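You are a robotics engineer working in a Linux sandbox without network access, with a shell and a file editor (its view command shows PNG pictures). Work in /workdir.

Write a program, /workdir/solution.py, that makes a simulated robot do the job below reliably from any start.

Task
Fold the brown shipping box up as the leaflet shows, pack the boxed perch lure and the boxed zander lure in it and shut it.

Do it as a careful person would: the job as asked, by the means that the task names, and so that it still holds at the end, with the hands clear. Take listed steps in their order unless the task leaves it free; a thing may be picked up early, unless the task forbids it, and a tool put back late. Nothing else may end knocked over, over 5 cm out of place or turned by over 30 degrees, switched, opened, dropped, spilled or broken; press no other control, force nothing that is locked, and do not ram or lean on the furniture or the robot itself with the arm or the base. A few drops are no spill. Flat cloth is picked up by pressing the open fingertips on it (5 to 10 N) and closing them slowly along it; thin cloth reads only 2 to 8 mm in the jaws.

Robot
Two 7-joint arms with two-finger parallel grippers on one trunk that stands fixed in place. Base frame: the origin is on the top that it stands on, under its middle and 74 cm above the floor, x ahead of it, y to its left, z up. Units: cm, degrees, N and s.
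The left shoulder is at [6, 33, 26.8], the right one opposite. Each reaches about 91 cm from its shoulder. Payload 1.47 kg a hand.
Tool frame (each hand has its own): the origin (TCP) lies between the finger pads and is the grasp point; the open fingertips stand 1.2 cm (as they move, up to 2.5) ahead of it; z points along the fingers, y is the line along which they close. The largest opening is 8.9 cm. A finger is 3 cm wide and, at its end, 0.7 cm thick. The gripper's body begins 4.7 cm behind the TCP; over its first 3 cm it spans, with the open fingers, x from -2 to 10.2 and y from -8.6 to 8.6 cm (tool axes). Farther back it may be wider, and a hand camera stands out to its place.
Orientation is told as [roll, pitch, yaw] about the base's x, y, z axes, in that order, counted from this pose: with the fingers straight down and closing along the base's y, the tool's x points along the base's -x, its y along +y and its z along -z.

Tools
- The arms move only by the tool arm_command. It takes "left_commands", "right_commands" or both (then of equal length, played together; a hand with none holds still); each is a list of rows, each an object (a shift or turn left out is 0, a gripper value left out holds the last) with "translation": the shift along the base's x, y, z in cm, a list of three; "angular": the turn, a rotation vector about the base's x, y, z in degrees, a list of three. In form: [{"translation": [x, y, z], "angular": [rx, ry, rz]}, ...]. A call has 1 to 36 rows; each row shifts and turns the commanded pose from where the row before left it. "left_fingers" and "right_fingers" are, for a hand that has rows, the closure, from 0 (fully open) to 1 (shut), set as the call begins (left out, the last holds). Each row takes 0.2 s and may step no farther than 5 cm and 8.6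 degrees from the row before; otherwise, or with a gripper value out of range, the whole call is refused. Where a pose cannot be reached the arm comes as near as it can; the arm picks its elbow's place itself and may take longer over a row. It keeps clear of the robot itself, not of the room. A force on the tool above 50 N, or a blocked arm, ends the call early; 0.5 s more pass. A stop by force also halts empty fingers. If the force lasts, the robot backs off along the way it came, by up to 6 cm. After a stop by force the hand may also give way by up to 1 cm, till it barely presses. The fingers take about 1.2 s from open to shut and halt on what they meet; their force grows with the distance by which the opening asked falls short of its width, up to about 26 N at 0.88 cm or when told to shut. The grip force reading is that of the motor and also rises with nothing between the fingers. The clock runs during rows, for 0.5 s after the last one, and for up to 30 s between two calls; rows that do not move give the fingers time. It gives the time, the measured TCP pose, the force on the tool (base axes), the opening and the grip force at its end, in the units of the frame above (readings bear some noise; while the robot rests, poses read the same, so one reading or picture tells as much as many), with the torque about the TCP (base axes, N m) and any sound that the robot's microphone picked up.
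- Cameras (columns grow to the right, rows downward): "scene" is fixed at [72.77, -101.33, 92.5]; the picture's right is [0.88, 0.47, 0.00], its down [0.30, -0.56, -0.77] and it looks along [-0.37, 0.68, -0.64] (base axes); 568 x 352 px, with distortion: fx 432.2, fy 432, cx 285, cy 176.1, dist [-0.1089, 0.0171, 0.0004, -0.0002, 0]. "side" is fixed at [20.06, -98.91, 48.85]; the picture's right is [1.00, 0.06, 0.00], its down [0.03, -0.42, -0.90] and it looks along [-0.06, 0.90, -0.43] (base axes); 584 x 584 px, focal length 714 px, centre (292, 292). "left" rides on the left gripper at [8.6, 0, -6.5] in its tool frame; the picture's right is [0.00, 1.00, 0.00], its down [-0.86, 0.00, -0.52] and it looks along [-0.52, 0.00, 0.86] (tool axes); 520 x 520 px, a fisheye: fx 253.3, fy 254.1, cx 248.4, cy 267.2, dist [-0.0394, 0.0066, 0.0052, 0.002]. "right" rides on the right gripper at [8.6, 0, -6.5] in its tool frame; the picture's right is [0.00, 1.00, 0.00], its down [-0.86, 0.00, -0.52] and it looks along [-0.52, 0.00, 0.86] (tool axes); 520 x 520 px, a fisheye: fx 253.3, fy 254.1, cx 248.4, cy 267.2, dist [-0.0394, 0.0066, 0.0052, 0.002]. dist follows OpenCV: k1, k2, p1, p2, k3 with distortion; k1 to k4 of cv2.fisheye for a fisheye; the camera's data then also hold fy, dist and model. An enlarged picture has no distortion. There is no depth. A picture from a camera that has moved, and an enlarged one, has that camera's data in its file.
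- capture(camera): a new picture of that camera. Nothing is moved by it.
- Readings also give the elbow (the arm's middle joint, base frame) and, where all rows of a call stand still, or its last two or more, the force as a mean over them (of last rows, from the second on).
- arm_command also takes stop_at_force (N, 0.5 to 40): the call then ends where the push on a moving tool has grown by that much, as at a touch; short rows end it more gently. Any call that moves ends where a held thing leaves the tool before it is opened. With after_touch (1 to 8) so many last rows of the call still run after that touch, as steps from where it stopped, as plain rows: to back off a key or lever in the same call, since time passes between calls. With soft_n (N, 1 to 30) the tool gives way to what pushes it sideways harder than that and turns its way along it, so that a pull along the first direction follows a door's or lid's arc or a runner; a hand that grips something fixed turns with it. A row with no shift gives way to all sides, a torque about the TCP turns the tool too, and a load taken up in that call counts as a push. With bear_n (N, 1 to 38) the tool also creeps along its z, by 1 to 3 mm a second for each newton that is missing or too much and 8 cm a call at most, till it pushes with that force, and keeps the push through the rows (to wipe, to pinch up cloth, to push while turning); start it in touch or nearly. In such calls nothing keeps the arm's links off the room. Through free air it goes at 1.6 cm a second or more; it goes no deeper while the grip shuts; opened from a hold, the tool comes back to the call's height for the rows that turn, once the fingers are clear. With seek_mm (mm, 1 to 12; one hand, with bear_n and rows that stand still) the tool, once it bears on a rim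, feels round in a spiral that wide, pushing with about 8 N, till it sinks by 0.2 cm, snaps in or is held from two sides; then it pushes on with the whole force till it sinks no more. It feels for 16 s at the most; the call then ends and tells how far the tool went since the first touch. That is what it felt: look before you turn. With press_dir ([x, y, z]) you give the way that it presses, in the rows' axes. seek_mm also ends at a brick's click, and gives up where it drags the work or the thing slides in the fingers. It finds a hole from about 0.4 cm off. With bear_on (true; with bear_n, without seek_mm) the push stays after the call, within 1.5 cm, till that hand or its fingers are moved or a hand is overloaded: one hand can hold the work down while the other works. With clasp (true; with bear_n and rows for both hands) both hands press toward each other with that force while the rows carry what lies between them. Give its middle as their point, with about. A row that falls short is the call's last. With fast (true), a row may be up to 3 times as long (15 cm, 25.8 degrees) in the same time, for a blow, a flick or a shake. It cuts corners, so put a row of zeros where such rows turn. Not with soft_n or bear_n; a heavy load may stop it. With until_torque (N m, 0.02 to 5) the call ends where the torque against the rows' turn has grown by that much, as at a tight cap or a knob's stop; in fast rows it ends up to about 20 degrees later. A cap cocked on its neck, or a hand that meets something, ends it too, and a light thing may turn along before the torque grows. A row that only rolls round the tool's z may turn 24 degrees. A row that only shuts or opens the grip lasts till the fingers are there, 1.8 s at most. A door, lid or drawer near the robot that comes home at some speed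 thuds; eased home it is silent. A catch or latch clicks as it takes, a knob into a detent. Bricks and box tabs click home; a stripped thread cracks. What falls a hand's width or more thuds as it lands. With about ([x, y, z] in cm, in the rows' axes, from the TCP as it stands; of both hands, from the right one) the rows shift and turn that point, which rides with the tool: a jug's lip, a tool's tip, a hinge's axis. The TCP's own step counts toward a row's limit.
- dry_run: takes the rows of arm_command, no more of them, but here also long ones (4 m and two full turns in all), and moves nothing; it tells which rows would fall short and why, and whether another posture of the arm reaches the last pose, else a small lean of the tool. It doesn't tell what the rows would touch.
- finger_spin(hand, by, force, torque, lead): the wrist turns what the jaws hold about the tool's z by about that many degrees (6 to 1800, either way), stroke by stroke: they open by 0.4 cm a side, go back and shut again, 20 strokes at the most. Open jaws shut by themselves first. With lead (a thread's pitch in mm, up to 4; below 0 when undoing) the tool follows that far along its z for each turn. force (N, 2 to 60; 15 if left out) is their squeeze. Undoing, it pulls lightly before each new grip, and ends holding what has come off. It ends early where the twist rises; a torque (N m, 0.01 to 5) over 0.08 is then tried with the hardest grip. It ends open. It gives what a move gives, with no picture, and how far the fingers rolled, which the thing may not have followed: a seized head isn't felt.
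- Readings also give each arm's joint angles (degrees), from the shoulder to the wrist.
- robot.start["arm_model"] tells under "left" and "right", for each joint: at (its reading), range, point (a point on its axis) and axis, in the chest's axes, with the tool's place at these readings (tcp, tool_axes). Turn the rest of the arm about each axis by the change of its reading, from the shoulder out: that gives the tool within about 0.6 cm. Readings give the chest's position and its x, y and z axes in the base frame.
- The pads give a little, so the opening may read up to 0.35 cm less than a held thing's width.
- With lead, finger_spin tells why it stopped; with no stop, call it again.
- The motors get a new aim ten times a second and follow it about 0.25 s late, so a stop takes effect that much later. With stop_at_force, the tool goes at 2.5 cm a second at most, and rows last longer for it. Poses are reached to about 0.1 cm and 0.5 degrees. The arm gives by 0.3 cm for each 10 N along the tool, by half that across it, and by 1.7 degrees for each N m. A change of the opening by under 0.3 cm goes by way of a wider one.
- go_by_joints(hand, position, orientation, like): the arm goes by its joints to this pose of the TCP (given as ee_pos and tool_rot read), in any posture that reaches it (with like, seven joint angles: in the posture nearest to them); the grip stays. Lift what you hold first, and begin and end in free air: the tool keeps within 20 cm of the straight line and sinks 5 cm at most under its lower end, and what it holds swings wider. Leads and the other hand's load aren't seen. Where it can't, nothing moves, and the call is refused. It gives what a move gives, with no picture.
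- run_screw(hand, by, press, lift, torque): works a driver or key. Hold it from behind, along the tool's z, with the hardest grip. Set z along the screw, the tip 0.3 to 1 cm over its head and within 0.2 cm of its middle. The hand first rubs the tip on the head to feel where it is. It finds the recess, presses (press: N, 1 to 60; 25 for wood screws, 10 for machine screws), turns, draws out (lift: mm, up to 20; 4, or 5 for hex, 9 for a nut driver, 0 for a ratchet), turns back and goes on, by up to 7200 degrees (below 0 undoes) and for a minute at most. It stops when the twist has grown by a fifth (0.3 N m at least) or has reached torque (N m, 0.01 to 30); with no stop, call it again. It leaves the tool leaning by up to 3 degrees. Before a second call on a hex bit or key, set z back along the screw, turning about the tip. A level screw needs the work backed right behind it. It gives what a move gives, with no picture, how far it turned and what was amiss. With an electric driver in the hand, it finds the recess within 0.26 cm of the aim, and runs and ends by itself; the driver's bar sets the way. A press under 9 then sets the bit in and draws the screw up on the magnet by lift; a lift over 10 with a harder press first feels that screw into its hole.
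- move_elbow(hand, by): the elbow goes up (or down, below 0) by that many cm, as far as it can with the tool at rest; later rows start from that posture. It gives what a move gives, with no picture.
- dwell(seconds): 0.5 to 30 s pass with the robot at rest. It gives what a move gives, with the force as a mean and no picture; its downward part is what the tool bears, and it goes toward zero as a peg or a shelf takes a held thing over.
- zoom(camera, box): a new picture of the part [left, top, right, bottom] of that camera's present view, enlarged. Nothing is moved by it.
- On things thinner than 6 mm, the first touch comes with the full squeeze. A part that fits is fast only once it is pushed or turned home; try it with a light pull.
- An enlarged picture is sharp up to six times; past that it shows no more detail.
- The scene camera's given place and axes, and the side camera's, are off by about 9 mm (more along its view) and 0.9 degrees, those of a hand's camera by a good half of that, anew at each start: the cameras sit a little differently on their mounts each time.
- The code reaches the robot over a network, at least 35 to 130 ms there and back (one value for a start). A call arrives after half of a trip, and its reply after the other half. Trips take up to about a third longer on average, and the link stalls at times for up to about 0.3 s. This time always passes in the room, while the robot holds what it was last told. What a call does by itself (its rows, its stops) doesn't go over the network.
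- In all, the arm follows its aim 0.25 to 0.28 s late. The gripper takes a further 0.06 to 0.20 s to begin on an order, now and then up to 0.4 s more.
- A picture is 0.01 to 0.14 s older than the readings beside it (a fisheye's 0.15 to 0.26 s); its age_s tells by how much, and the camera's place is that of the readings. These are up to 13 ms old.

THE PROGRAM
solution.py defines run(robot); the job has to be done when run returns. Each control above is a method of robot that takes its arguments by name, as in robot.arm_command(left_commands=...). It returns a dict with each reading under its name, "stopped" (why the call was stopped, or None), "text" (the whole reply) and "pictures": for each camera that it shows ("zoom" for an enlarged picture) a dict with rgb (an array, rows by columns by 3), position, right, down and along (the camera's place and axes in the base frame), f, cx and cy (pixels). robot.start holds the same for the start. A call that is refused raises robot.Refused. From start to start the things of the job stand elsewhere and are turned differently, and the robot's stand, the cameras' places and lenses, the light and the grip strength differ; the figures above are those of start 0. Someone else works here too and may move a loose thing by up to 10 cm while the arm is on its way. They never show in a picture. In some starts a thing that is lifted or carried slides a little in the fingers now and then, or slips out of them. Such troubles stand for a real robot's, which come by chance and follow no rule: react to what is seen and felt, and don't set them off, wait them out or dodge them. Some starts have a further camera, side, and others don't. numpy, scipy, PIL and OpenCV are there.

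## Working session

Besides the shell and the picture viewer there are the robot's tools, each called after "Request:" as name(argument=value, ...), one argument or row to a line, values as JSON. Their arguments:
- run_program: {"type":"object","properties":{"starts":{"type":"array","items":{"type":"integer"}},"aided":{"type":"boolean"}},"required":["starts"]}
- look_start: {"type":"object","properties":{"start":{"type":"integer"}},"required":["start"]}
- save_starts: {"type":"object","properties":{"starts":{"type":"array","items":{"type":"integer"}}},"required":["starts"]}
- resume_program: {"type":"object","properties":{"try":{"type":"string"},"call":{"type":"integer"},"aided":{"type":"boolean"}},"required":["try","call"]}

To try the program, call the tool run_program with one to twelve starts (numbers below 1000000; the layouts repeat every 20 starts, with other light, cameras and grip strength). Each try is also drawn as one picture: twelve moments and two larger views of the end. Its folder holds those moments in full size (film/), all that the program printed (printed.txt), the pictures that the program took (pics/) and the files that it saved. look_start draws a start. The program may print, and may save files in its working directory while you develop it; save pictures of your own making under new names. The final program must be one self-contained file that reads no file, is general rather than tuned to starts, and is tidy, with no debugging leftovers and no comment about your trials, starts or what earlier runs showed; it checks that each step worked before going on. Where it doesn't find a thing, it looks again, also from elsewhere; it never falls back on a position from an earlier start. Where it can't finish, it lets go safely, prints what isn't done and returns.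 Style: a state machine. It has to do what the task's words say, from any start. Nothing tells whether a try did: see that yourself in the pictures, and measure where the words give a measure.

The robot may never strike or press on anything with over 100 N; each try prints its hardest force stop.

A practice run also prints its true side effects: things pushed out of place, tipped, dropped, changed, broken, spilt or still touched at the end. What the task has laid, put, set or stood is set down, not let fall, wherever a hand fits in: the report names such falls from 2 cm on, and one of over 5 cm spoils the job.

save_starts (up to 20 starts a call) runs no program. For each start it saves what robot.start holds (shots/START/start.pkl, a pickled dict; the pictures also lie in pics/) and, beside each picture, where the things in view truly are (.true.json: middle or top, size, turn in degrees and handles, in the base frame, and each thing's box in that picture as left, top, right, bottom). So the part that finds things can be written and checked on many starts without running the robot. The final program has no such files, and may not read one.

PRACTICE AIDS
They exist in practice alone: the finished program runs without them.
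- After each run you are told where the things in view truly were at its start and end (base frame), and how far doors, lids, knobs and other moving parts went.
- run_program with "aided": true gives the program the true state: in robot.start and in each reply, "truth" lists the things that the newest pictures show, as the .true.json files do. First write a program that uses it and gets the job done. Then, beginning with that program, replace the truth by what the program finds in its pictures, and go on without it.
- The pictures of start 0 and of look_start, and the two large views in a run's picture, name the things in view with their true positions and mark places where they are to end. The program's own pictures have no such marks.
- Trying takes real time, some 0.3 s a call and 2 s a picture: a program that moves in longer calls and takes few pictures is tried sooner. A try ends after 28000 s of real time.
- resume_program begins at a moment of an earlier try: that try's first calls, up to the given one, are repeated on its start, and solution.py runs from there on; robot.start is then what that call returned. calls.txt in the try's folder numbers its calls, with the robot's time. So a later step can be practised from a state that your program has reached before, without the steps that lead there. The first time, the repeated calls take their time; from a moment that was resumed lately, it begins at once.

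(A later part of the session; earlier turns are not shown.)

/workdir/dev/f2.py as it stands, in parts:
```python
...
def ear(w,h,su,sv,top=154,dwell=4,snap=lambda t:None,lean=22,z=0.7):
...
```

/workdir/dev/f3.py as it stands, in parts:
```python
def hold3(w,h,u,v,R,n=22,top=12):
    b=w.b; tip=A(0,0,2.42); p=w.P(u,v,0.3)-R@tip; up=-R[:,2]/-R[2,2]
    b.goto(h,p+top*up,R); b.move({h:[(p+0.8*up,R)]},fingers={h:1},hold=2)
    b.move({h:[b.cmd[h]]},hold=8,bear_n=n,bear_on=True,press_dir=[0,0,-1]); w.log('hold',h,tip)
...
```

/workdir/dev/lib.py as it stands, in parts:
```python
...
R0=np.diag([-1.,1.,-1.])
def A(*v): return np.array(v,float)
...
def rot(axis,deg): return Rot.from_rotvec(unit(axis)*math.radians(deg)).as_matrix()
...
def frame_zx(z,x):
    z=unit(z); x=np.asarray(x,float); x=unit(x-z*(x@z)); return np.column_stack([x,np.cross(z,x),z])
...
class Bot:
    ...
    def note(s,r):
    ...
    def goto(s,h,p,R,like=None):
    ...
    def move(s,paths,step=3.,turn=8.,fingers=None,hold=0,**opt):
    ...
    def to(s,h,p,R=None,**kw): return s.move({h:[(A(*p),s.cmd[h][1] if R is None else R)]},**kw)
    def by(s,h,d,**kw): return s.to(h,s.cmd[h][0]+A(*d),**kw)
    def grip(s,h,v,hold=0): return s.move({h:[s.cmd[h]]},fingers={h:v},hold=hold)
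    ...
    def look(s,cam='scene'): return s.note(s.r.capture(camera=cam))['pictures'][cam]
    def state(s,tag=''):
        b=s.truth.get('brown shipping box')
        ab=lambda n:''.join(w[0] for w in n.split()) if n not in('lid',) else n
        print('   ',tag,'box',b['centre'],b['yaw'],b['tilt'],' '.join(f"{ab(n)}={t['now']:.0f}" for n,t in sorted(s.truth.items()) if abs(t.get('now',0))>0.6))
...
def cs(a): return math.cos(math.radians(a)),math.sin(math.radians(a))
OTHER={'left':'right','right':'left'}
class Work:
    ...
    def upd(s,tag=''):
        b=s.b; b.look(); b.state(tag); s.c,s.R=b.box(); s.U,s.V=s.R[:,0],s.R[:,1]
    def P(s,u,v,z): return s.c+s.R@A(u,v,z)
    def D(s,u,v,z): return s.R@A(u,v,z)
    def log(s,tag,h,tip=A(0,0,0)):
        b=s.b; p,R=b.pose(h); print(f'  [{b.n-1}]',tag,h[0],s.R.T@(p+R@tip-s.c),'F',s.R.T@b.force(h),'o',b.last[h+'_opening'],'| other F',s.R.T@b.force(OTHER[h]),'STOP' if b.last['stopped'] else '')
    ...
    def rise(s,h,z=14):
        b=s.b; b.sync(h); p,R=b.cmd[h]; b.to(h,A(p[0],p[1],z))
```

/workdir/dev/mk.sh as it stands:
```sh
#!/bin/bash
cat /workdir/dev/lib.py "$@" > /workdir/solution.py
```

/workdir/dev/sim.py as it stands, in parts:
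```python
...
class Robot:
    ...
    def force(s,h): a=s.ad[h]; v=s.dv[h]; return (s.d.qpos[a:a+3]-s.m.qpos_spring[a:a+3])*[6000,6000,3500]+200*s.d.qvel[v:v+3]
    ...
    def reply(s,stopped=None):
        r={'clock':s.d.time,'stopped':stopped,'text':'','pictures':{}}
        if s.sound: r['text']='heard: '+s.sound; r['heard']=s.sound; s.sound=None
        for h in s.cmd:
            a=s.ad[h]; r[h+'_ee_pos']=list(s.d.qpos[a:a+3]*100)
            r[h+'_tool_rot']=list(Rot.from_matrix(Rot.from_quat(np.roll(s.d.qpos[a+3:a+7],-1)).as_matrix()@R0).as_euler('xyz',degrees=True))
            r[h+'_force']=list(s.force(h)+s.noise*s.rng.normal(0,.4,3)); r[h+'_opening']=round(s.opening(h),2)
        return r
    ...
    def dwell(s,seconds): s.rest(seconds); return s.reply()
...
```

Request:
resume_program(
  try="024_start15",
  call=130,
  aided=true,
)

```text
start 15: the program ran to its end; ended at 258 s after 23 calls; force stops 0; side effects: lure box is still touched; picture: runs/025_start15/film.png
truly, at the start (base frame, cm): brown shipping box middle [33.1, 11.2, 0.2], turned 95.0 degrees; boxed perch lure middle [35.6, 51.5, 1.9], turned 107.0 degrees; brown shipping box inside top [33.0, 11.2, 0.3], turned 95.0 degrees; boxed zander lure middle [27.4, 48.9, 1.9], turned 107.0 degrees; brown shipping box left front ear middle [43.4, -0.4, 0.2], turned to -0.0 degrees (shut 90.0, open 0.0); order board middle [28.2, 49.1, 0.6], turned 107.0 degrees; brown shipping box wall top middle [46.2, 12.3, 0.2], turned to -0.0 degrees (shut 90.0, open 0.0); brown shipping box front wall middle [42.8, 12.0, 0.2], turned to -0.0 degrees (shut 90.0, open 0.0); brown shipping box inner wall middle [49.5, 12.6, 0.2], turned to -0.0 degrees (shut 90.0, open 0.0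); brown shipping box left side middle [34.2, -1.2, 0.2], turned to -0.0 degrees (shut 90.0, open 0.0); brown shipping box right front ear middle [41.3, 24.4, 0.2], turned to -0.0 degrees (shut 90.0, open 0.0); boxed roach lure middle [19.2, 46.3, 1.9], turned 107.0 degrees; brown shipping box right side middle [32.1, 23.6, 0.2], turned to -0.0 degrees (shut 90.0, open 0.0); brown shipping box left back ear middle [25.0, -2.0, 0.2], turned to 0.0 degrees (shut 90.0, open 0.0); brown shipping box back wall middle [23.4, 10.3, 0.2], turned to -0.0 degrees (shut 90.0, open 0.0); brown shipping box right back ear middle [22.8, 22.8, 0.2], turned to 0.0 degrees (shut 90.0, open 0.0)
truly, at the end (base frame, cm): brown shipping box middle [34.0, 12.3, 0.1], turned 92.0 degrees; boxed perch lure middle [35.6, 51.5, 1.9], turned 107.0 degrees; brown shipping box inside top [33.8, 12.3, 0.3], turned 92.0 degrees; boxed zander lure middle [27.4, 48.9, 1.9], turned 107.0 degrees; brown shipping box left back ear middle [27.7, 5.5, 3.3], turned to 85.8 degrees (shut 90.0, open 0.0); brown shipping box back wall middle [24.3, 12.0, 0.2], turned to 0.3 degrees (shut 90.0, open 0.0); brown shipping box inner wall middle [41.5, 12.6, 6.9], turned to 45.4 degrees (shut 90.0, open 0.0); brown shipping box left side middle [34.3, 2.8, 3.2], turned to 88.7 degrees (shut 90.0, open 0.0); brown shipping box wall top middle [44.3, 12.7, 5.3], turned to 57.4 degrees (shut 90.0, open 0.0); brown shipping box right front ear middle [40.2, 19.0, 3.3], turned to 87.4 degrees (shut 90.0, open 0.0); brown shipping box front wall middle [42.6, 12.6, 2.6], turned to 51.8 degrees (shut 90.0, open 0.0); brown shipping box right side middle [33.7, 21.8, 3.2], turned to 88.7 degrees (shut 90.0, open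 0.0); brown shipping box right back ear middle [24.7, 22.8, 3.2], turned to -26.8 degrees (shut 90.0, open 0.0); brown shipping box lid middle [15.1, 11.6, 0.2], turned to -0.3 degrees (shut 90.0, open 0.0); brown shipping box left lid wing middle [15.2, 0.4, 0.2], turned to 0.0 degrees (shut 90.0, open 0.0); brown shipping box right lid wing middle [14.4, 22.8, 0.2], turned to 0.0 degrees (shut 90.0, open 0.0)
truly, parts that move: brown shipping box left front ear turns from 90 (shut) to 0 (open) degrees: -0 at the start, -0 to -0 on the way, -0 at the end; brown shipping box wall top turns from 90 (shut) to 0 (open) degrees: -0 at the start, -0 to 98 on the way, 57.4 at the end; brown shipping box front wall turns from 90 (shut) to 0 (open) degrees: -0 at the start, -0 to 90.4 on the way, 51.8 at the end; brown shipping box inner wall turns from 90 (shut) to 0 (open) degrees: -0 at the start, -0 to 81.1 on the way, 45.4 at the end; brown shipping box left side turns from 90 (shut) to 0 (open) degrees: -0 at the start, -0 to 90 on the way, 88.7 at the end; brown shipping box right front ear turns from 90 (shut) to 0 (open) degrees: -0 at the start, -0 to 90.1 on the way, 87.4 at the end; brown shipping box right side turns from 90 (shut) to 0 (open) degrees: -0 at the start, -0 to 90 on the way, 88.7 at the end; brown shipping box left back ear turns from 90 (shut) to 0 (open) degrees: 0 at the start, 0 to 85.9 on the way, 85.8 at the end
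     box [33.7, 11.9, 0.1] 94.0 0 fw=90 iw=60 lbe=86 ls=90 rbe=-27 rfe=90 rs=90 wt=98
  [3] low l [ 0.77 -3.71  0.91] F [ 1.02 -4.08  5.5 ] o 0.01 | other F [-8.81  5.93 32.9 ] 
     box [33.8, 11.9, 0.1] 94.0 0 fw=90 iw=60 lbe=86 ls=90 rbe=-27 rfe=90 rs=90 wt=97
  [5] p-2.6 l [ 0.95 -4.06  0.51] F [-1.25  3.7   0.7 ] o 0.01 | other F [-7.29  3.32 33.4 ] 
     box [33.8, 12.0, 0.1] 94.0 0 fw=89 iw=64 lbe=86 ls=90 rbe=-27 rfe=90 rs=90 wt=97
  [7] p-2.2 l [ 0.93 -4.16  0.46] F [0.43 7.59 3.8 ] o 0.01 | other F [-6.76  3.68 32.  ] 
     box [33.8, 12.0, 0.1] 94.0 0 fw=89 iw=65 lbe=86 ls=90 rbe=-27 rfe=90 rs=90 wt=96
  [9] p-1.8 l [ 0.94 -4.4   0.5 ] F [-1.18 11.81  5.8 ] o 0.01 | other F [-6.01  0.12 33.3 ] 
     box [34.0, 12.0, 0.1] 93.0 0 fw=89 iw=66 lbe=86 ls=90 rbe=-27 rfe=90 rs=90 wt=96
  [11] p-1.4 l [ 0.93 -4.65  0.49] F [ 0.91 14.47  4.5 ] o 0.01 | other F [-5.98 -0.89 33.1 ] 
     box [34.2, 12.1, 0.1] 93.0 0 fw=89 iw=67 lbe=86 ls=90 rbe=-27 rfe=90 rs=90 wt=95
  [13] p-1.0 l [ 0.95 -5.02  0.53] F [-1.08 11.8   1.3 ] o 0.01 | other F [-4.45 -3.4  32.9 ] 
     box [34.4, 12.2, 0.1] 92.0 0 fw=89 iw=76 lbe=86 ls=90 rbe=-27 rfe=90 rs=90 wt=88
  [15] p-0.8 l [ 1.09 -5.29  0.85] F [-1.6  10.14 -0.4 ] o 0.01 | other F [-3.36 -3.57 32.7 ] 
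     box [34.4, 12.2, 0.1] 92.0 0 fw=89 iw=80 lbe=86 ls=90 rbe=-27 rfe=90 rs=90 wt=86
  [17] p-0.6 l [ 1.13 -5.55  1.71] F [0.56 9.48 0.3 ] o 0.01 | other F [-2.88 -3.91 33.1 ] 
     box [34.4, 12.2, 0.1] 92.0 0 fw=89 iw=81 lbe=86 ls=90 rbe=-27 rfe=90 rs=90 wt=85
  [22] free l [ 1.   -2.76  9.07] F [-0.29  0.22 -0.2 ] o 0.01 | other F [-1.96  2.04 34.2 ] 
     box [34.0, 12.3, 0.1] 92.0 0 fw=52 iw=45 lbe=86 ls=89 rbe=-27 rfe=87 rs=89 wt=57
```

```bash
cd /workdir && cat > dev/e14.py <<'E'
def run(robot):
    b=Bot(robot); w=Work(b); h='left'; g='right'
    O=-w.V; H=w.P(1,-6.65,0); R=frame_zx(-Z,O); tip=A(0,0,2.42)+1.55*R.T@O
    at=lambda r,z:(H+O*r+Z*z-R@tip,R)
    def st(t): w.log(t,h,tip); b.look(); b.state()
    for r,z in((-1.4,.8),(-1.1,.8),(-0.8,.9),(-0.5,1),(-0.2,1.1),(0.1,1.2)):
        q=b.move({h:[at(r,z)]},step=0.2,hold=2); st(f'p{r}')
        if q['stopped']: break
    b.move({h:[at(-3,2.5),at(-3,12)]},step=1); b.note(b.r.dwell(seconds=2)); st('free')
    w.rise(g,18); b.to(h,w.P(10,-14,22)); b.note(b.r.dwell(seconds=5)); st('end')
E
dev/mk.sh dev/e14.py
```

```text
(no output)
```

Request:
resume_program(
  try="025_start15",
  call=146,
  aided=true,
)

```text
start 15: the program ran to its end; ended at 275 s after 20 calls; force stops 0; side effects: none; picture: runs/026_start15/film.png
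truly, at the start (base frame, cm): brown shipping box middle [33.1, 11.2, 0.2], turned 95.0 degrees; boxed perch lure middle [35.6, 51.5, 1.9], turned 107.0 degrees; brown shipping box inside top [33.0, 11.2, 0.3], turned 95.0 degrees; boxed zander lure middle [27.4, 48.9, 1.9], turned 107.0 degrees; brown shipping box left front ear middle [43.4, -0.4, 0.2], turned to -0.0 degrees (shut 90.0, open 0.0); order board middle [28.2, 49.1, 0.6], turned 107.0 degrees; brown shipping box wall top middle [46.2, 12.3, 0.2], turned to -0.0 degrees (shut 90.0, open 0.0); brown shipping box front wall middle [42.8, 12.0, 0.2], turned to -0.0 degrees (shut 90.0, open 0.0); brown shipping box inner wall middle [49.5, 12.6, 0.2], turned to -0.0 degrees (shut 90.0, open 0.0); brown shipping box left side middle [34.2, -1.2, 0.2], turned to -0.0 degrees (shut 90.0, open 0.0); brown shipping box right front ear middle [41.3, 24.4, 0.2], turned to -0.0 degrees (shut 90.0, open 0.0); boxed roach lure middle [19.2, 46.3, 1.9], turned 107.0 degrees; brown shipping box right side middle [32.1, 23.6, 0.2], turned to -0.0 degrees (shut 90.0, open 0.0); brown shipping box left back ear middle [25.0, -2.0, 0.2], turned to 0.0 degrees (shut 90.0, open 0.0); brown shipping box back wall middle [23.4, 10.3, 0.2], turned to -0.0 degrees (shut 90.0, open 0.0); brown shipping box right back ear middle [22.8, 22.8, 0.2], turned to 0.0 degrees (shut 90.0, open 0.0)
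truly, at the end (base frame, cm): brown shipping box middle [34.0, 11.6, 0.2], turned 91.0 degrees; boxed perch lure middle [35.6, 51.5, 1.9], turned 107.0 degrees; brown shipping box inside top [33.8, 11.6, 0.3], turned 91.0 degrees; boxed zander lure middle [27.4, 48.9, 1.9], turned 107.0 degrees; brown shipping box left back ear middle [27.5, 5.1, 3.2], turned to 85.8 degrees (shut 90.0, open 0.0); brown shipping box wall top middle [40.3, 11.7, 6.3], turned to 78.2 degrees (shut 90.0, open 0.0); brown shipping box left side middle [34.1, 2.2, 3.2], turned to 89.9 degrees (shut 90.0, open 0.0); brown shipping box inner wall middle [39.9, 11.7, 3.4], turned to 101.0 degrees (shut 90.0, open 0.0); brown shipping box back wall middle [24.2, 11.5, 0.2], turned to 0.0 degrees (shut 90.0, open 0.0); brown shipping box front wall middle [40.6, 11.7, 3.2], turned to 89.7 degrees (shut 90.0, open 0.0); brown shipping box left front ear middle [40.4, 5.3, 3.2], turned to 89.6 degrees (shut 90.0, open 0.0); brown shipping box right side middle [33.8, 21.0, 3.2], turned to 89.9 degrees (shut 90.0, open 0.0); brown shipping box right back ear middle [24.9, 22.2, 3.2], turned to -26.8 degrees (shut 90.0, open 0.0); brown shipping box lid middle [15.0, 11.4, 0.2], turned to -0.0 degrees (shut 90.0, open 0.0); brown shipping box left lid wing middle [14.9, 0.2, 0.2], turned to 0.0 degrees (shut 90.0, open 0.0); brown shipping box right lid wing middle [14.6, 22.5, 0.2], turned to 0.0 degrees (shut 90.0, open 0.0)
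truly, parts that move: brown shipping box left front ear turns from 90 (shut) to 0 (open) degrees: -0 at the start, -0 to 89.6 on the way, 89.6 at the end; brown shipping box wall top turns from 90 (shut) to 0 (open) degrees: -0 at the start, -0 to 97.5 on the way, 78.2 at the end; brown shipping box front wall turns from 90 (shut) to 0 (open) degrees: -0 at the start, -0 to 90.1 on the way, 89.7 at the end; brown shipping box inner wall turns from 90 (shut) to 0 (open) degrees: -0 at the start, -0 to 109.4 on the way, 101 at the end; brown shipping box left side turns from 90 (shut) to 0 (open) degrees: -0 at the start, -0 to 90 on the way, 89.9 at the end; brown shipping box right front ear turns from 90 (shut) to 0 (open) degrees: -0 at the start, -0 to -0 on the way, -0 at the end; brown shipping box right side turns from 90 (shut) to 0 (open) degrees: -0 at the start, -0 to 90 on the way, 89.9 at the end; brown shipping box left back ear turns from 90 (shut) to 0 (open) degrees: 0 at the start, 0 to 85.9 on the way, 85.8 at the end
     box [34.4, 12.2, 0.1] 92.0 0 fw=89 iw=80 lbe=86 ls=90 rbe=-27 rs=90 wt=85
  [2] p-1.4 l [ 0.96 -5.02  0.99] F [-1.91 13.98 -0.1 ] o 0.01 | other F [-2.43 -3.82 32.7 ] 
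     box [34.5, 12.2, 0.1] 92.0 0 fw=89 iw=92 lbe=86 ls=90 rbe=-27 rs=90 wt=78
  [4] p-1.1 l [ 0.96 -5.27  0.98] F [ 0.75 15.78  2.5 ] o 0.01 | other F [-2.37 -4.92 31.5 ] 
     box [34.5, 12.2, 0.1] 92.0 0 fw=89 iw=97 lbe=86 ls=90 rbe=-27 rs=90 wt=75
  [6] p-0.8 l [ 0.91 -5.69  1.06] F [-1.62 13.86  0.9 ] o 0.01 | other F [-1.99 -5.43 32.6 ] 
     box [34.6, 12.2, 0.1] 92.0 0 fw=90 iw=105 lbe=86 ls=90 rbe=-27 rs=90 wt=70
  [8] p-0.5 l [ 0.9  -6.05  1.13] F [-2.78 12.   -2.1 ] o 0.01 | other F [-2.29 -5.52 33.  ] 
     box [34.6, 12.2, 0.1] 92.0 0 fw=90 iw=109 lbe=86 ls=90 rbe=-27 rs=90 wt=69
  [10] p-0.2 l [ 0.89 -6.25  1.2 ] F [-1.16 15.55 -0.5 ] o 0.01 | other F [-1.89 -5.44 33.3 ] 
     box [34.7, 12.2, 0.1] 91.0 0 fw=90 iw=108 lbe=86 ls=90 rbe=-27 rs=90 wt=72
  [12] p0.1 l [ 0.86 -6.39  1.21] F [-1.38 17.86 -1.3 ] o 0.01 | other F [-1.44 -6.95 34.2 ] 
     box [34.8, 12.2, 0.1] 91.0 0 fw=90 iw=108 lbe=86 ls=90 rbe=-27 rs=90 wt=73
  [15] free l [ 0.89 -4.37 12.6 ] F [-0.01 -0.2  -1.4 ] o 0.01 | other F [-1.04 -6.87 33.8 ] 
     box [34.8, 12.2, 0.1] 91.0 0 fw=90 iw=101 lbe=86 ls=90 rbe=-27 rs=90 wt=78
  [19] end l [  9.87 -16.39  20.07] F [ 0.79 -0.43  0.3 ] o 0.01 | other F [-0.  -0.1  0.2] 
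     box [34.0, 11.6, 0.2] 91.0 0 fw=90 iw=101 lbe=86 ls=90 rbe=-27 rs=90 wt=78
```

```bash
cd /workdir
cat > dev/e15.py <<'E'
def run(robot):
    b=Bot(robot); w=Work(b); h='left'; g='right'
    R=frame_zx(-Z,-w.V); tip=A(0,0,2.42)
    at=lambda v,z:(w.P(0,v,z)-R@tip,R)
    def st(t): w.log(t,h,tip); b.look(); b.state()
    b.move({h:[at(-5.5,12),at(-5.5,7)]},hold=2); st('over')
    for z in(6.6,6.3,6.0,5.7):
        q=b.move({h:[at(-5.5,z)]},step=0.2,hold=2); print({k:v for k,v in q.items() if not k.startswith(('left','right','pic','chest','truth','text'))}); st(f'z{z}')
    print(q['text'])
    b.move({h:[at(-5.5,12)]},hold=8); st('up')
    b.move({h:[at(-3,14)]},hold=2); p=b.look('left')
    b.note(b.r.zoom(camera='left',box=[150,200,370,420]))
E
dev/mk.sh dev/e15.py; tail -3 runs/026_start15/calls.txt
```

```text
164 269.4 s arm_command
165 275.0 s dwell
166 275.1 s capture
```

Request:
resume_program(
  try="026_start15",
  call=165,
  aided=true,
)

```text
start 15: the program ran to its end; ended at 288 s after 16 calls; force stops 0; side effects: none; picture: runs/027_start15/film.png
truly, at the start (base frame, cm): brown shipping box middle [33.1, 11.2, 0.2], turned 95.0 degrees; boxed perch lure middle [35.6, 51.5, 1.9], turned 107.0 degrees; brown shipping box inside top [33.0, 11.2, 0.3], turned 95.0 degrees; boxed zander lure middle [27.4, 48.9, 1.9], turned 107.0 degrees; brown shipping box left front ear middle [43.4, -0.4, 0.2], turned to -0.0 degrees (shut 90.0, open 0.0); order board middle [28.2, 49.1, 0.6], turned 107.0 degrees; brown shipping box wall top middle [46.2, 12.3, 0.2], turned to -0.0 degrees (shut 90.0, open 0.0); brown shipping box front wall middle [42.8, 12.0, 0.2], turned to -0.0 degrees (shut 90.0, open 0.0); brown shipping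 box inner wall middle [49.5, 12.6, 0.2], turned to -0.0 degrees (shut 90.0, open 0.0); brown shipping box left side middle [34.2, -1.2, 0.2], turned to -0.0 degrees (shut 90.0, open 0.0); brown shipping box right front ear middle [41.3, 24.4, 0.2], turned to -0.0 degrees (shut 90.0, open 0.0); boxed roach lure middle [19.2, 46.3, 1.9], turned 107.0 degrees; brown shipping box right side middle [32.1, 23.6, 0.2], turned to -0.0 degrees (shut 90.0, open 0.0); brown shipping box left back ear middle [25.0, -2.0, 0.2], turned to 0.0 degrees (shut 90.0, open 0.0); brown shipping box back wall middle [23.4, 10.3, 0.2], turned to -0.0 degrees (shut 90.0, open 0.0); brown shipping box right back ear middle [22.8, 22.8, 0.2], turned to 0.0 degrees (shut 90.0, open 0.0)
truly, at the end (base frame, cm): brown shipping box middle [34.0, 11.6, 0.2], turned 91.0 degrees; boxed perch lure middle [35.6, 51.5, 1.9], turned 107.0 degrees; brown shipping box inside top [33.8, 11.6, 0.3], turned 91.0 degrees; boxed zander lure middle [27.4, 48.9, 1.9], turned 107.0 degrees; brown shipping box wall top middle [40.3, 11.7, 6.3], turned to 85.2 degrees (shut 90.0, open 0.0); brown shipping box left back ear middle [27.5, 5.0, 3.2], turned to 85.8 degrees (shut 90.0, open 0.0); brown shipping box inner wall middle [39.9, 11.7, 3.3], turned to 94.1 degrees (shut 90.0, open 0.0); brown shipping box front wall middle [40.6, 11.7, 3.2], turned to 89.6 degrees (shut 90.0, open 0.0); brown shipping box left side middle [34.1, 2.2, 3.2], turned to 89.9 degrees (shut 90.0, open 0.0); brown shipping box left front ear middle [40.4, 5.2, 3.2], turned to 89.6 degrees (shut 90.0, open 0.0); brown shipping box right side middle [33.8, 21.0, 3.2], turned to 89.9 degrees (shut 90.0, open 0.0); brown shipping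 box back wall middle [24.2, 11.5, 0.2], turned to 0.0 degrees (shut 90.0, open 0.0); brown shipping box right back ear middle [24.8, 22.2, 3.2], turned to -26.8 degrees (shut 90.0, open 0.0); brown shipping box lid middle [15.0, 11.3, 0.2], turned to -0.0 degrees (shut 90.0, open 0.0); brown shipping box left lid wing middle [14.9, 0.1, 0.2], turned to 0.0 degrees (shut 90.0, open 0.0); brown shipping box right lid wing middle [14.5, 22.5, 0.2], turned to 0.0 degrees (shut 90.0, open 0.0)
truly, parts that move: brown shipping box left front ear turns from 90 (shut) to 0 (open) degrees: -0 at the start, -0 to 89.6 on the way, 89.6 at the end; brown shipping box wall top turns from 90 (shut) to 0 (open) degrees: -0 at the start, -0 to 85.5 on the way, 85.2 at the end; brown shipping box front wall turns from 90 (shut) to 0 (open) degrees: -0 at the start, -0 to 89.9 on the way, 89.6 at the end; brown shipping box inner wall turns from 90 (shut) to 0 (open) degrees: -0 at the start, -0 to 109.4 on the way, 94.1 at the end; brown shipping box left side turns from 90 (shut) to 0 (open) degrees: -0 at the start, -0 to 90 on the way, 89.9 at the end; brown shipping box right front ear turns from 90 (shut) to 0 (open) degrees: -0 at the start, -0 to -0 on the way, -0 at the end; brown shipping box right side turns from 90 (shut) to 0 (open) degrees: -0 at the start, -0 to 90 on the way, 89.9 at the end; brown shipping box left back ear turns from 90 (shut) to 0 (open) degrees: 0 at the start, 0 to 85.9 on the way, 85.8 at the end
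     box [34.0, 11.6, 0.2] 91.0 0 fw=90 iw=101 lbe=86 ls=90 rbe=-27 rs=90 wt=78
  [2] over l [-0.04 -5.34  7.09] F [ 0.49 -0.81  0.3 ] o 0.0 | other F [-1.21 -0.28 -0.3 ] 
     box [34.0, 11.6, 0.2] 91.0 0 fw=90 iw=101 lbe=86 ls=90 rbe=-27 rs=90 wt=78
{'stopped': None, 'clock': 279.2}
  [4] z6.6 l [ 0.02 -5.35  6.7 ] F [-0.21 -0.3   0.3 ] o 0.0 | other F [ 0.29 -0.31 -0.5 ] 
     box [34.0, 11.6, 0.2] 91.0 0 fw=90 iw=101 lbe=86 ls=90 rbe=-27 rs=90 wt=78
{'stopped': None, 'clock': 280.8}
  [6] z6.3 l [-0.   -5.36  6.53] F [-0.08  0.9   2.3 ] o 0.0 | other F [-0.29  0.31  0.3 ] 
     box [34.0, 11.6, 0.2] 91.0 0 fw=90 iw=99 lbe=86 ls=90 rbe=-27 rs=90 wt=80
  TEXT 8 heard: click, click
{'stopped': None, 'clock': 282.2, 'heard': 'click, click'}
  [8] z6.0 l [-0.01 -5.37  6.5 ] F [2.43 1.46 9.  ] o 0.0 | other F [0.2 0.2 0.5] 
     box [34.0, 11.6, 0.2] 91.0 0 fw=90 iw=99 lbe=86 ls=90 rbe=-27 rs=90 wt=80
{'stopped': None, 'clock': 283.7}
  [10] z5.7 l [-0.04 -5.6   6.43] F [ 3.94  2.53 15.7 ] o 0.0 | other F [ 0.61  0.49 -0.2 ] 
     box [34.0, 11.6, 0.4] 91.0 2 bw=-1 fw=90 iw=94 lbe=86 ls=90 rbe=-27 rs=90 wt=85
clock: 283.7
left_ee_pos: [39.58, 11.66, 8.85]
left_tool_rot: [0.1, 0.5, -179.0]
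left_force: [-2.6, 3.9, 15.7]
left_mean force: [-1.97, 3.98, 15.65]
left_torque: [0.09, -0.04, 0.03]
left_opening: 0.0
left_gripper_force: 21.9
left_joint angles: [25.0, -0.2, 7.5, 143.1, -0.2, 36.6, 33.7]
left_elbow: [10.25, 30.3, 56.13]
right_ee_pos: [29.81, 9.02, 15.59]
right_tool_rot: [8.3, -11.8, 2.2]
right_force: [-0.5, 0.6, -0.2]
right_mean force: [0.05, -0.16, -0.09]
right_torque: [-0.04, 0.01, 0.01]
right_opening: 0.02
right_gripper_force: 22.3
right_joint angles: [57.0, 0.1, 5.1, 133.8, -10.8, 33.4, -112.6]
right_elbow: [8.84, -28.56, 56.32]
left joints allow a turn about the tool's z of: [200.0, -140.0]
chest position: [-0.01, 0.02, 26.8]
chest axes: [[1.0, 0.0, 0.0002], [0.0, 1.0, 0.0001], [-0.0002, -0.0001, 1.0]]
  [12] up l [ 0.11 -5.38 12.02] F [ 0.59 -0.41  0.2 ] o 0.0 | other F [-0.2 -0.2 -0.1] 
     box [34.0, 11.6, 0.2] 91.0 0 fw=90 iw=94 lbe=86 ls=90 rbe=-27 rs=90 wt=85
  TEXT 16 1.85 times; it has an f, cx and cy of its own
```

```bash
cd /workdir
cat > dev/f4.py <<'E'
def lift4(w,h,hinge,out,L,top,dwell=4,push=9,r=None):
    b=w.b; O=w.D(*out,0); H=w.P(*hinge,0); r2=r or 0.7*L
    R=frame_zx(-Z,O); tip=A(0,0,2.42)-1.55*R.T@O
    def at(r,z,lean=0):
        Q=rot(np.cross(Z,O),lean)@R
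        return H+O*r+Z*z-Q@tip,Q
    cur=lambda:((b.cmd[h][0]+R@tip-H)@O,(b.cmd[h][0]+R@tip)[2])
    def st(t): w.log(t,h,tip); b.look(); b.state()
    b.goto(h,*at(L+1.5,10)); b.move({h:[at(L+0.8,0.6)]},fingers={h:1},hold=2)
    b.move({h:[at(L+0.8,-0.3)]},step=0.1,stop_at_force=2); w.log('down',h,tip)
    b.move({h:[at(L-0.2,cur()[1]-0.03)]},step=0.2,hold=2); w.log('edge',h,tip)
    for i in range(4):
        f=b.force(h)@O
        if f>push: break
        b.by(h,-O*np.clip((push+2-f)/25,0.1,0.4),step=0.2,hold=2); w.log('edge',h,tip)
    r=cur()[0]; arc=lambda a,r:at(r*cs(a)[0],0.05+r*cs(a)[1])
    b.move({h:[arc(a,r) for a in np.r_[2:21:2.,23:57:3.]]},hold=2); st('a56')
    arc=lambda a,l=0:at(r2*cs(a)[0]+0.15*cs(a)[1],0.15+r2*cs(a)[1]-0.15*cs(a)[0],l)
    b.move({h:[at(0.45*L,0.72*L),at(0.25*L,r2),arc(90)]+[arc(a,8*(a-90)/(top-90)) for a in np.linspace(100,top,7)]},step=0.6)
    b.note(b.r.dwell(seconds=dwell)); st('top')
    b.move({h:[arc(a) for a in np.linspace(top-10,80,6)]+[at(2.5,5),at(2.5,10)]},step=1.5); st('rel')
def slide(w,h,u,v,xdir,c,yaw,n=12):
    b=w.b; R=frame_zx(-Z,xdir); p=w.P(u,v,5.0)
    b.goto(h,p+9*Z,R); b.move({h:[(p+4*Z,R)]},fingers={h:1-3.6/8.9},hold=3); b.move({h:[(p,R)]},step=1.5)
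    b.move({h:[(p,R)]},fingers={h:1},hold=4); w.log('grip',h)
    path=[]
    for t in np.linspace(0,1,n+1)[1:]:
        Q=rot(Z,yaw*t); path.append((w.c+(A(*c,0)-w.c)*t+Q@(p-w.c),Q@R))
    b.move({h:path},step=2,turn=6,hold=2); w.log('slid',h)
    b.move({h:[path[-1]]},fingers={h:1-3.6/8.9},hold=3); b.by(h,10*Z); w.upd('slid')
E
cat > dev/e16.py <<'E'
def run(robot):
    b=Bot(robot); w=Work(b)
    b.goto('left',A(35,35,25),R0); slide(w,'right',0,-6.3,-w.U,(19,0),179)
    b.goto('right',A(30,-22,20),frame_zx(-Z,w.U))
    hold3(w,'left',-2,-1,rot(w.V,-10)@frame_zx(-Z,-w.U)); b.grip('right',1); ear(w,'right',1,1); b.to('right',w.P(14,14,14)); w.rise('left',14); w.upd('ear')
    for sg,h,g in((1,'right','left'),(-1,'left','right')):
        out=sg*w.U; hold3(w,g,-sg*3.5,19.5,rot(np.cross(Z,out),-12)@frame_zx(-Z,-out),n=26)
        lift4(w,h,(sg*8.97,20.85),(sg,0),5.28,162); w.rise(g,14); b.to(g,b.cmd[g][0]-out*10); w.upd('wing')
    b.to('left',w.P(-20,20,18))
    hold3(w,'right',0.5,16.5,rot(w.U,18)@frame_zx(-Z,w.U),n=26)
    lift4(w,'left',(-2,25),(0,1),5.2,150); b.to('left',w.P(-10,30,18)); w.rise('right',14); w.upd('flap')
E
dev/mk.sh dev/f1.py dev/f2.py dev/f3.py dev/f4.py dev/e16.py; tail -4 runs/027_start15/calls.txt
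```

```text
178 286.7 s capture
179 288.1 s arm_command
180 288.2 s capture
181 288.3 s zoom
```

Request:
resume_program(
  try="027_start15",
  call=179,
  aided=true,
)

```text
start 15: the program ran to its end; ended at 453 s after 82 calls; force stops 0; side effects: none; picture: runs/028_start15/film.png
truly, at the start (base frame, cm): brown shipping box middle [33.1, 11.2, 0.2], turned 95.0 degrees; boxed perch lure middle [35.6, 51.5, 1.9], turned 107.0 degrees; brown shipping box inside top [33.0, 11.2, 0.3], turned 95.0 degrees; boxed zander lure middle [27.4, 48.9, 1.9], turned 107.0 degrees; brown shipping box left front ear middle [43.4, -0.4, 0.2], turned to -0.0 degrees (shut 90.0, open 0.0); order board middle [28.2, 49.1, 0.6], turned 107.0 degrees; brown shipping box wall top middle [46.2, 12.3, 0.2], turned to -0.0 degrees (shut 90.0, open 0.0); brown shipping box front wall middle [42.8, 12.0, 0.2], turned to -0.0 degrees (shut 90.0, open 0.0); brown shipping box inner wall middle [49.5, 12.6, 0.2], turned to -0.0 degrees (shut 90.0, open 0.0); brown shipping box left side middle [34.2, -1.2, 0.2], turned to -0.0 degrees (shut 90.0, open 0.0); brown shipping box right front ear middle [41.3, 24.4, 0.2], turned to -0.0 degrees (shut 90.0, open 0.0); boxed roach lure middle [19.2, 46.3, 1.9], turned 107.0 degrees; brown shipping box right side middle [32.1, 23.6, 0.2], turned to -0.0 degrees (shut 90.0, open 0.0); brown shipping box left back ear middle [25.0, -2.0, 0.2], turned to 0.0 degrees (shut 90.0, open 0.0); brown shipping box back wall middle [23.4, 10.3, 0.2], turned to -0.0 degrees (shut 90.0, open 0.0); brown shipping box right back ear middle [22.8, 22.8, 0.2], turned to 0.0 degrees (shut 90.0, open 0.0)
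truly, at the end (base frame, cm): brown shipping box middle [19.8, -0.2, 0.2], turned -90.0 degrees; boxed perch lure middle [35.6, 51.5, 1.9], turned 107.0 degrees; brown shipping box inside top [19.9, -0.2, 0.3], turned -90.0 degrees; boxed zander lure middle [27.4, 48.9, 1.9], turned 107.0 degrees; brown shipping box lid middle [38.7, -0.2, 0.2], turned to 0.0 degrees (shut 90.0, open 0.0); brown shipping box right lid wing middle [39.0, -9.1, 2.4], turned to 92.0 degrees (shut 90.0, open 0.0); brown shipping box back wall middle [29.5, -0.2, 0.2], turned to -0.1 degrees (shut 90.0, open 0.0); brown shipping box right back ear middle [26.2, -6.6, 3.2], turned to 88.1 degrees (shut 90.0, open 0.0); brown shipping box left lid wing middle [39.0, 8.6, 2.4], turned to 92.1 degrees (shut 90.0, open 0.0); brown shipping box left back ear middle [26.3, 6.3, 3.2], turned to 85.7 degrees (shut 90.0, open 0.0); brown shipping box lid flap middle [47.4, -0.3, 0.4], turned to 5.1 degrees (shut 90.0, open 0.0); brown shipping box right side middle [19.7, -9.6, 3.2], turned to 89.8 degrees (shut 90.0, open 0.0); brown shipping box left side middle [19.8, 9.3, 3.2], turned to 89.8 degrees (shut 90.0, open 0.0); brown shipping box wall top middle [13.4, -0.1, 6.3], turned to 85.2 degrees (shut 90.0, open 0.0); brown shipping box inner wall middle [13.8, -0.1, 3.3], turned to 94.1 degrees (shut 90.0, open 0.0); brown shipping box front wall middle [13.1, -0.1, 3.2], turned to 89.6 degrees (shut 90.0, open 0.0)
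truly, parts that move: brown shipping box left front ear turns from 90 (shut) to 0 (open) degrees: -0 at the start, -0 to 89.6 on the way, 89.6 at the end; brown shipping box wall top turns from 90 (shut) to 0 (open) degrees: -0 at the start, -0 to 85.4 on the way, 85.2 at the end; brown shipping box front wall turns from 90 (shut) to 0 (open) degrees: -0 at the start, -0 to 89.7 on the way, 89.6 at the end; brown shipping box inner wall turns from 90 (shut) to 0 (open) degrees: -0 at the start, -0 to 101 on the way, 94.1 at the end; brown shipping box left side turns from 90 (shut) to 0 (open) degrees: -0 at the start, -0 to 89.9 on the way, 89.8 at the end; brown shipping box right front ear turns from 90 (shut) to 0 (open) degrees: -0 at the start, -0 to -0 on the way, -0 at the end; brown shipping box right side turns from 90 (shut) to 0 (open) degrees: -0 at the start, -0 to 89.9 on the way, 89.8 at the end; brown shipping box left back ear turns from 90 (shut) to 0 (open) degrees: 0 at the start, 0 to 85.8 on the way, 85.7 at the end
90.0 0 fw=90 iw=94 lbe=86 lfe=90 ls=90 rbe=88 rlw=54 rs=90 wt=85
  [40] top r [ 5.56 20.83  1.6 ] F [ 0.2 -0.6  1.8] o 0.0 | other F [-6.2 -6.  24.4] 
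     box [19.4, -0.3, 0.2] -90.0 0 fw=90 iw=94 lbe=86 lfe=90 ls=90 rbe=88 rlw=159 rs=90 wt=85
  [42] rel r [11.51 20.81 10.07] F [-0.4  0.4  0. ] o 0.0 | other F [-5.1 -6.8 25.1] 
     box [19.4, -0.3, 0.2] -90.0 0 fw=90 iw=94 lbe=86 lfe=90 ls=90 rbe=88 rlw=92 rs=90 wt=85
    wing box [19.4, -0.3, 0.2] -90.0 0 fw=90 iw=94 lbe=86 lfe=90 ls=90 rbe=88 rlw=92 rs=90 wt=85
  [49] hold r [ 3.56 19.55  0.54] F [  4.5 -10.1  27.7] o 0.0 | other F [0.4 0.1 0.6] 
  [52] down l [-15.02  20.84   0.02] F [-0.8  0.2  0.8] o 0.0 | other F [ 4.4 -7.5 25.8] STOP
  [53] edge l [-14.27  20.82   0.02] F [-2.3  0.9  0.5] o 0.0 | other F [ 4.  -7.8 25.7] 
  [54] edge l [-14.26  20.81   0.01] F [-10.4  -0.4   2.5] o 0.0 | other F [ 4.7 -8.8 25. ] 
  [55] a56 l [-12.17  20.89   4.29] F [-11.8  -4.   12.1] o 0.0 | other F [ 4.5 -7.8 25.9] 
     box [19.6, -0.3, 0.2] -90.0 0 fw=90 iw=94 lbe=86 lfe=90 llw=53 ls=90 rbe=88 rlw=92 rs=90 wt=85
  [58] top l [-5.62 20.91  1.57] F [-0.8  1.4  3.5] o 0.0 | other F [ 5.9 -5.8 25.1] 
     box [19.7, -0.3, 0.2] -90.0 0 fw=90 iw=94 lbe=86 lfe=90 llw=159 ls=90 rbe=88 rlw=92 rs=90 wt=85
  [60] rel l [-11.58  20.89   9.99] F [ 0.2 -0.3 -0.4] o 0.0 | other F [ 4.9 -5.5 23.9] 
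     box [19.7, -0.3, 0.2] -90.0 0 fw=90 iw=94 lbe=86 lfe=90 llw=92 ls=90 rbe=88 rlw=92 rs=90 wt=85
    wing box [19.7, -0.3, 0.2] -90.0 0 fw=90 iw=94 lbe=86 lfe=90 llw=92 ls=90 rbe=88 rlw=92 rs=90 wt=85
  [68] hold r [ 0.44 16.3   0.3 ] F [ 7.  -5.5 25.7] o 0.0 | other F [-0.8  0.4  0.2] 
  [71] down l [-2.06 31.03 -0.32] F [-0.1  0.1 -0.5] o 0.0 | other F [ 7.4 -5.  25.2] 
  [72] edge l [-2.03 30.46 -0.28] F [ 1.7 10.1 -0.5] o 0.0 | other F [ 7.6 -4.9 26.1] 
  [73] a56 l [-2.06 27.73  4.15] F [-0.5 -0.3 -0.2] o 0.0 | other F [ 7.4 -5.  24.9] 
     box [19.8, -0.2, 0.2] -90.0 0 fw=90 iw=94 lbe=86 lfe=90 llw=92 ls=90 lf=5 rbe=88 rlw=92 rs=90 wt=85
  [76] top l [-1.99 21.88  2.05] F [ 0.   0.3 -0.4] o 0.0 | other F [ 5.8 -5.  23.8] 
     box [19.8, -0.1, 0.2] -90.0 0 fw=90 iw=94 lbe=86 lfe=90 llw=92 ls=90 lf=5 rbe=88 rlw=92 rs=90 wt=85
  [78] rel l [-1.95 27.56  9.93] F [ 0.1  0.4 -0.2] o 0.0 | other F [ 5.6 -3.4 25.2] 
     box [19.8, -0.1, 0.2] -90.0 0 fw=90 iw=94 lbe=86 lfe=90 llw=92 ls=90 lf=5 rbe=88 rlw=92 rs=90 wt=85
    flap box [19.8, -0.2, 0.2] -90.0 0 fw=90 iw=94 lbe=86 lfe=90 llw=92 ls=90 lf=5 rbe=88 rlw=92 rs=90 wt=85
```

```bash
cd /workdir && cut -c1-190 runs/028_start15/printed.txt | head -32
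```

```text
     box [34.0, 11.6, 0.2] 91.0 0 fw=90 iw=94 lbe=86 lfe=90 ls=90 rbe=-27 rs=90 wt=85
  [6] grip r [-0.12 -6.29  5.13] F [-0.3  -0.19  0.5 ] o 0.96 | other F [ 0.09 -0.5  -0.1 ] 
  [8] slid r [-11.25  21.47   5.09] F [ 0.59 -0.31  2.9 ] o 0.96 | other F [ 0.19 -0.6   0.7 ] 
    slid box [19.0, -0.1, 0.2] -90.0 0 fw=90 iw=94 lbe=86 lfe=90 ls=90 rbe=-27 rs=90 wt=85
  [15] hold l [-2.06 -0.99  0.5 ] F [-5.9 -6.8 20.9] o 0.0 | other F [ 0.4  0.5 -0.3] 
  [19] e1 r [3.49 8.04 3.19] F [1.1 0.9 0.4] o 0.0 | other F [-4.8 -3.  20.4] 
     box [19.1, -0.2, 0.2] -90.0 0 fw=90 iw=94 lbe=86 lfe=90 ls=90 rbe=94 rs=90 wt=85
  [22] ear r [5.87 4.05 3.18] F [-0.7  0.4  0.7] o 0.0 | other F [-5.3 -3.5 24. ] 
     box [19.1, -0.3, 0.2] -90.0 0 fw=90 iw=94 lbe=86 lfe=90 ls=90 rbe=152 rs=90 wt=85
  [24] rel r [ 4.64 10.04 11.03] F [-0.4 -0.8 -0.8] o 0.0 | other F [-4.9 -4.  22.2] 
     box [19.1, -0.3, 0.2] -90.0 0 fw=90 iw=94 lbe=86 lfe=90 ls=90 rbe=88 rs=90 wt=85
    ear box [19.1, -0.3, 0.2] -90.0 0 fw=90 iw=94 lbe=86 lfe=90 ls=90 rbe=88 rs=90 wt=85
  [31] hold l [-3.7  19.68  0.53] F [-5.2 -7.9 25.1] o 0.0 | other F [-0.2  0.6  0.6] 
  [34] down r [15.01 20.78  0.01] F [-0.1  0.5  1.5] o 0.0 | other F [-5.4 -7.9 26.1] STOP
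  [35] edge r [14.27 20.98  0.03] F [4.5 1.1 0.4] o 0.0 | other F [-5.  -8.7 24.7] 
  [36] edge r [14.27 20.98  0.03] F [10.1  1.   4. ] o 0.0 | other F [-5.1 -8.4 25.3] 
  [37] a56 r [12.12 20.91  4.35] F [10.4 -2.6  8.8] o 0.0 | other F [-5.9 -7.9 24.8] 
     box [19.3, -0.3, 0.2] -90.0 0 fw=90 iw=94 lbe=86 lfe=90 ls=90 rbe=88 rlw=54 rs=90 wt=85
  [40] top r [ 5.56 20.83  1.6 ] F [ 0.2 -0.6  1.8] o 0.0 | other F [-6.2 -6.  24.4] 
     box [19.4, -0.3, 0.2] -90.0 0 fw=90 iw=94 lbe=86 lfe=90 ls=90 rbe=88 rlw=159 rs=90 wt=85
  [42] rel r [11.51 20.81 10.07] F [-0.4  0.4  0. ] o 0.0 | other F [-5.1 -6.8 25.1] 
     box [19.4, -0.3, 0.2] -90.0 0 fw=90 iw=94 lbe=86 lfe=90 ls=90 rbe=88 rlw=92 rs=90 wt=85
    wing box [19.4, -0.3, 0.2] -90.0 0 fw=90 iw=94 lbe=86 lfe=90 ls=90 rbe=88 rlw=92 rs=90 wt=85
  [49] hold r [ 3.56 19.55  0.54] F [  4.5 -10.1  27.7] o 0.0 | other F [0.4 0.1 0.6] 
  [52] down l [-15.02  20.84   0.02] F [-0.8  0.2  0.8] o 0.0 | other F [ 4.4 -7.5 25.8] STOP
  [53] edge l [-14.27  20.82   0.02] F [-2.3  0.9  0.5] o 0.0 | other F [ 4.  -7.8 25.7] 
  [54] edge l [-14.26  20.81   0.01] F [-10.4  -0.4   2.5] o 0.0 | other F [ 4.7 -8.8 25. ] 
  [55] a56 l [-12.17  20.89   4.29] F [-11.8  -4.   12.1] o 0.0 | other F [ 4.5 -7.8 25.9] 
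     box [19.6, -0.3, 0.2] -90.0 0 fw=90 iw=94 lbe=86 lfe=90 llw=53 ls=90 rbe=88 rlw=92 rs=90 wt=85
  [58] top l [-5.62 20.91  1.57] F [-0.8  1.4  3.5] o 0.0 | other F [ 5.9 -5.8 25.1] 
     box [19.7, -0.3, 0.2] -90.0 0 fw=90 iw=94 lbe=86 lfe=90 llw=159 ls=90 rbe=88 rlw=92 rs=90 wt=85
  [60] rel l [-11.58  20.89   9.99] F [ 0.2 -0.3 -0.4] o 0.0 | other F [ 4.9 -5.5 23.9] 
```

```bash
cd /workdir
cat > dev/f5.py <<'E'
def catch(w,h,hinge,out,L,push):
    b=w.b; O=w.D(*out,0); H=w.P(*hinge,0)
    R=frame_zx(-Z,O); tip=A(0,0,2.42)-1.55*R.T@O
    def at(r,z,lean=0):
        Q=rot(np.cross(Z,O),lean)@R
        return H+O*r+Z*z-Q@tip,Q
    cur=lambda:((b.cmd[h][0]+R@tip-H)@O,(b.cmd[h][0]+R@tip)[2])
    def st(t): w.log(t,h,tip); b.look(); b.state()
    b.goto(h,*at(L+1.5,10)); b.move({h:[at(L+0.8,0.6)]},fingers={h:1},hold=2)
    b.move({h:[at(L+0.8,-0.9)]},step=0.1,stop_at_force=2); w.log('down',h,tip); z0=cur()[1]
    b.move({h:[at(L-0.2,z0-0.03)]},step=0.2,hold=2); w.log('edge',h,tip)
    for i in range(4):
        f=b.force(h)@O
        if f>push-1.5: break
        b.by(h,-O*np.clip((push-f)/25,0.1,0.5),step=0.2,hold=2); w.log('edge',h,tip)
    r=cur()[0]
    return at,st,lambda a,d=0:at((r+d)*cs(a)[0]+0.15*cs(a)[1],z0+0.15+(r+d)*cs(a)[1]-0.15*cs(a)[0])
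def lift5(w,h,hinge,out,L,top,dwell=4,push=12):
    b=w.b; at,st,arc=catch(w,h,hinge,out,L,push); r2=0.7*L
    b.move({h:[arc(a) for a in np.r_[2:25:2.]]},hold=2); st('a24')
    b.move({h:[arc(a,0.25*(a-24)/32) for a in np.r_[27:57:3.]]},hold=2); st('a56')
    arc=lambda a,l=0:at(r2*cs(a)[0]+0.15*cs(a)[1],0.15+r2*cs(a)[1]-0.15*cs(a)[0],l)
    b.move({h:[at(0.45*L,0.72*L),at(0.25*L,r2),arc(90)]+[arc(a,8*(a-90)/(top-90)) for a in np.linspace(100,top,7)]},step=0.6)
    b.note(b.r.dwell(seconds=dwell)); st('top')
    b.move({h:[arc(a) for a in np.linspace(top-10,80,6)]+[at(2.5,5),at(2.5,10)]},step=1.5); st('rel')
def back5(w,h,lid=45):
    b=w.b; at,st,arc=catch(w,h,(0,6.65),(0,1),18.55,6)
    b.move({h:[arc(a) for a in np.r_[1:11:1.,11.5:26:1.5]]},hold=2); st('a25')
    b.move({h:[arc(a) for a in np.r_[27:57:2.]]},hold=2); st('a56')
    b.move({h:[at(9,14.3),at(6,14.3),at(0.2,15.3)]},step=0.8,hold=2); st('a90')
    arc=lambda a,r=9.2:at(-r*cs(a)[1]+0.15*cs(a)[0],6.25+r*cs(a)[0]+0.15*cs(a)[1])
    b.move({h:[arc(a) for a in np.linspace(0,lid,6)]},step=0.8,hold=2); st('bent')
    b.note(b.r.dwell(seconds=4)); st('dw')
    b.move({h:[arc(a) for a in np.linspace(lid,0,4)]+[at(6,14),at(14,12),at(14,24)]},step=2,hold=2); st('rel')
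E
cat > dev/e17.py <<'E'
def run(robot):
    b=Bot(robot); w=Work(b)
    hold3(w,'right',0.5,17,rot(w.U,18)@frame_zx(-Z,w.U),n=30)
    lift5(w,'left',(-2,25),(0,1),5.3,152,push=15); b.to('left',w.P(-10,30,18)); w.rise('right',14); w.upd('flap')
    hold3(w,'right',0,-2,rot(w.U,10)@frame_zx(-Z,w.U),n=22)
    back5(w,'left',lid=20)
E
dev/mk.sh dev/f1.py dev/f2.py dev/f3.py dev/f4.py dev/f5.py dev/e17.py; tail -2 runs/028_start15/calls.txt
```

```text
260 452.8 s arm_command
261 452.8 s capture
```

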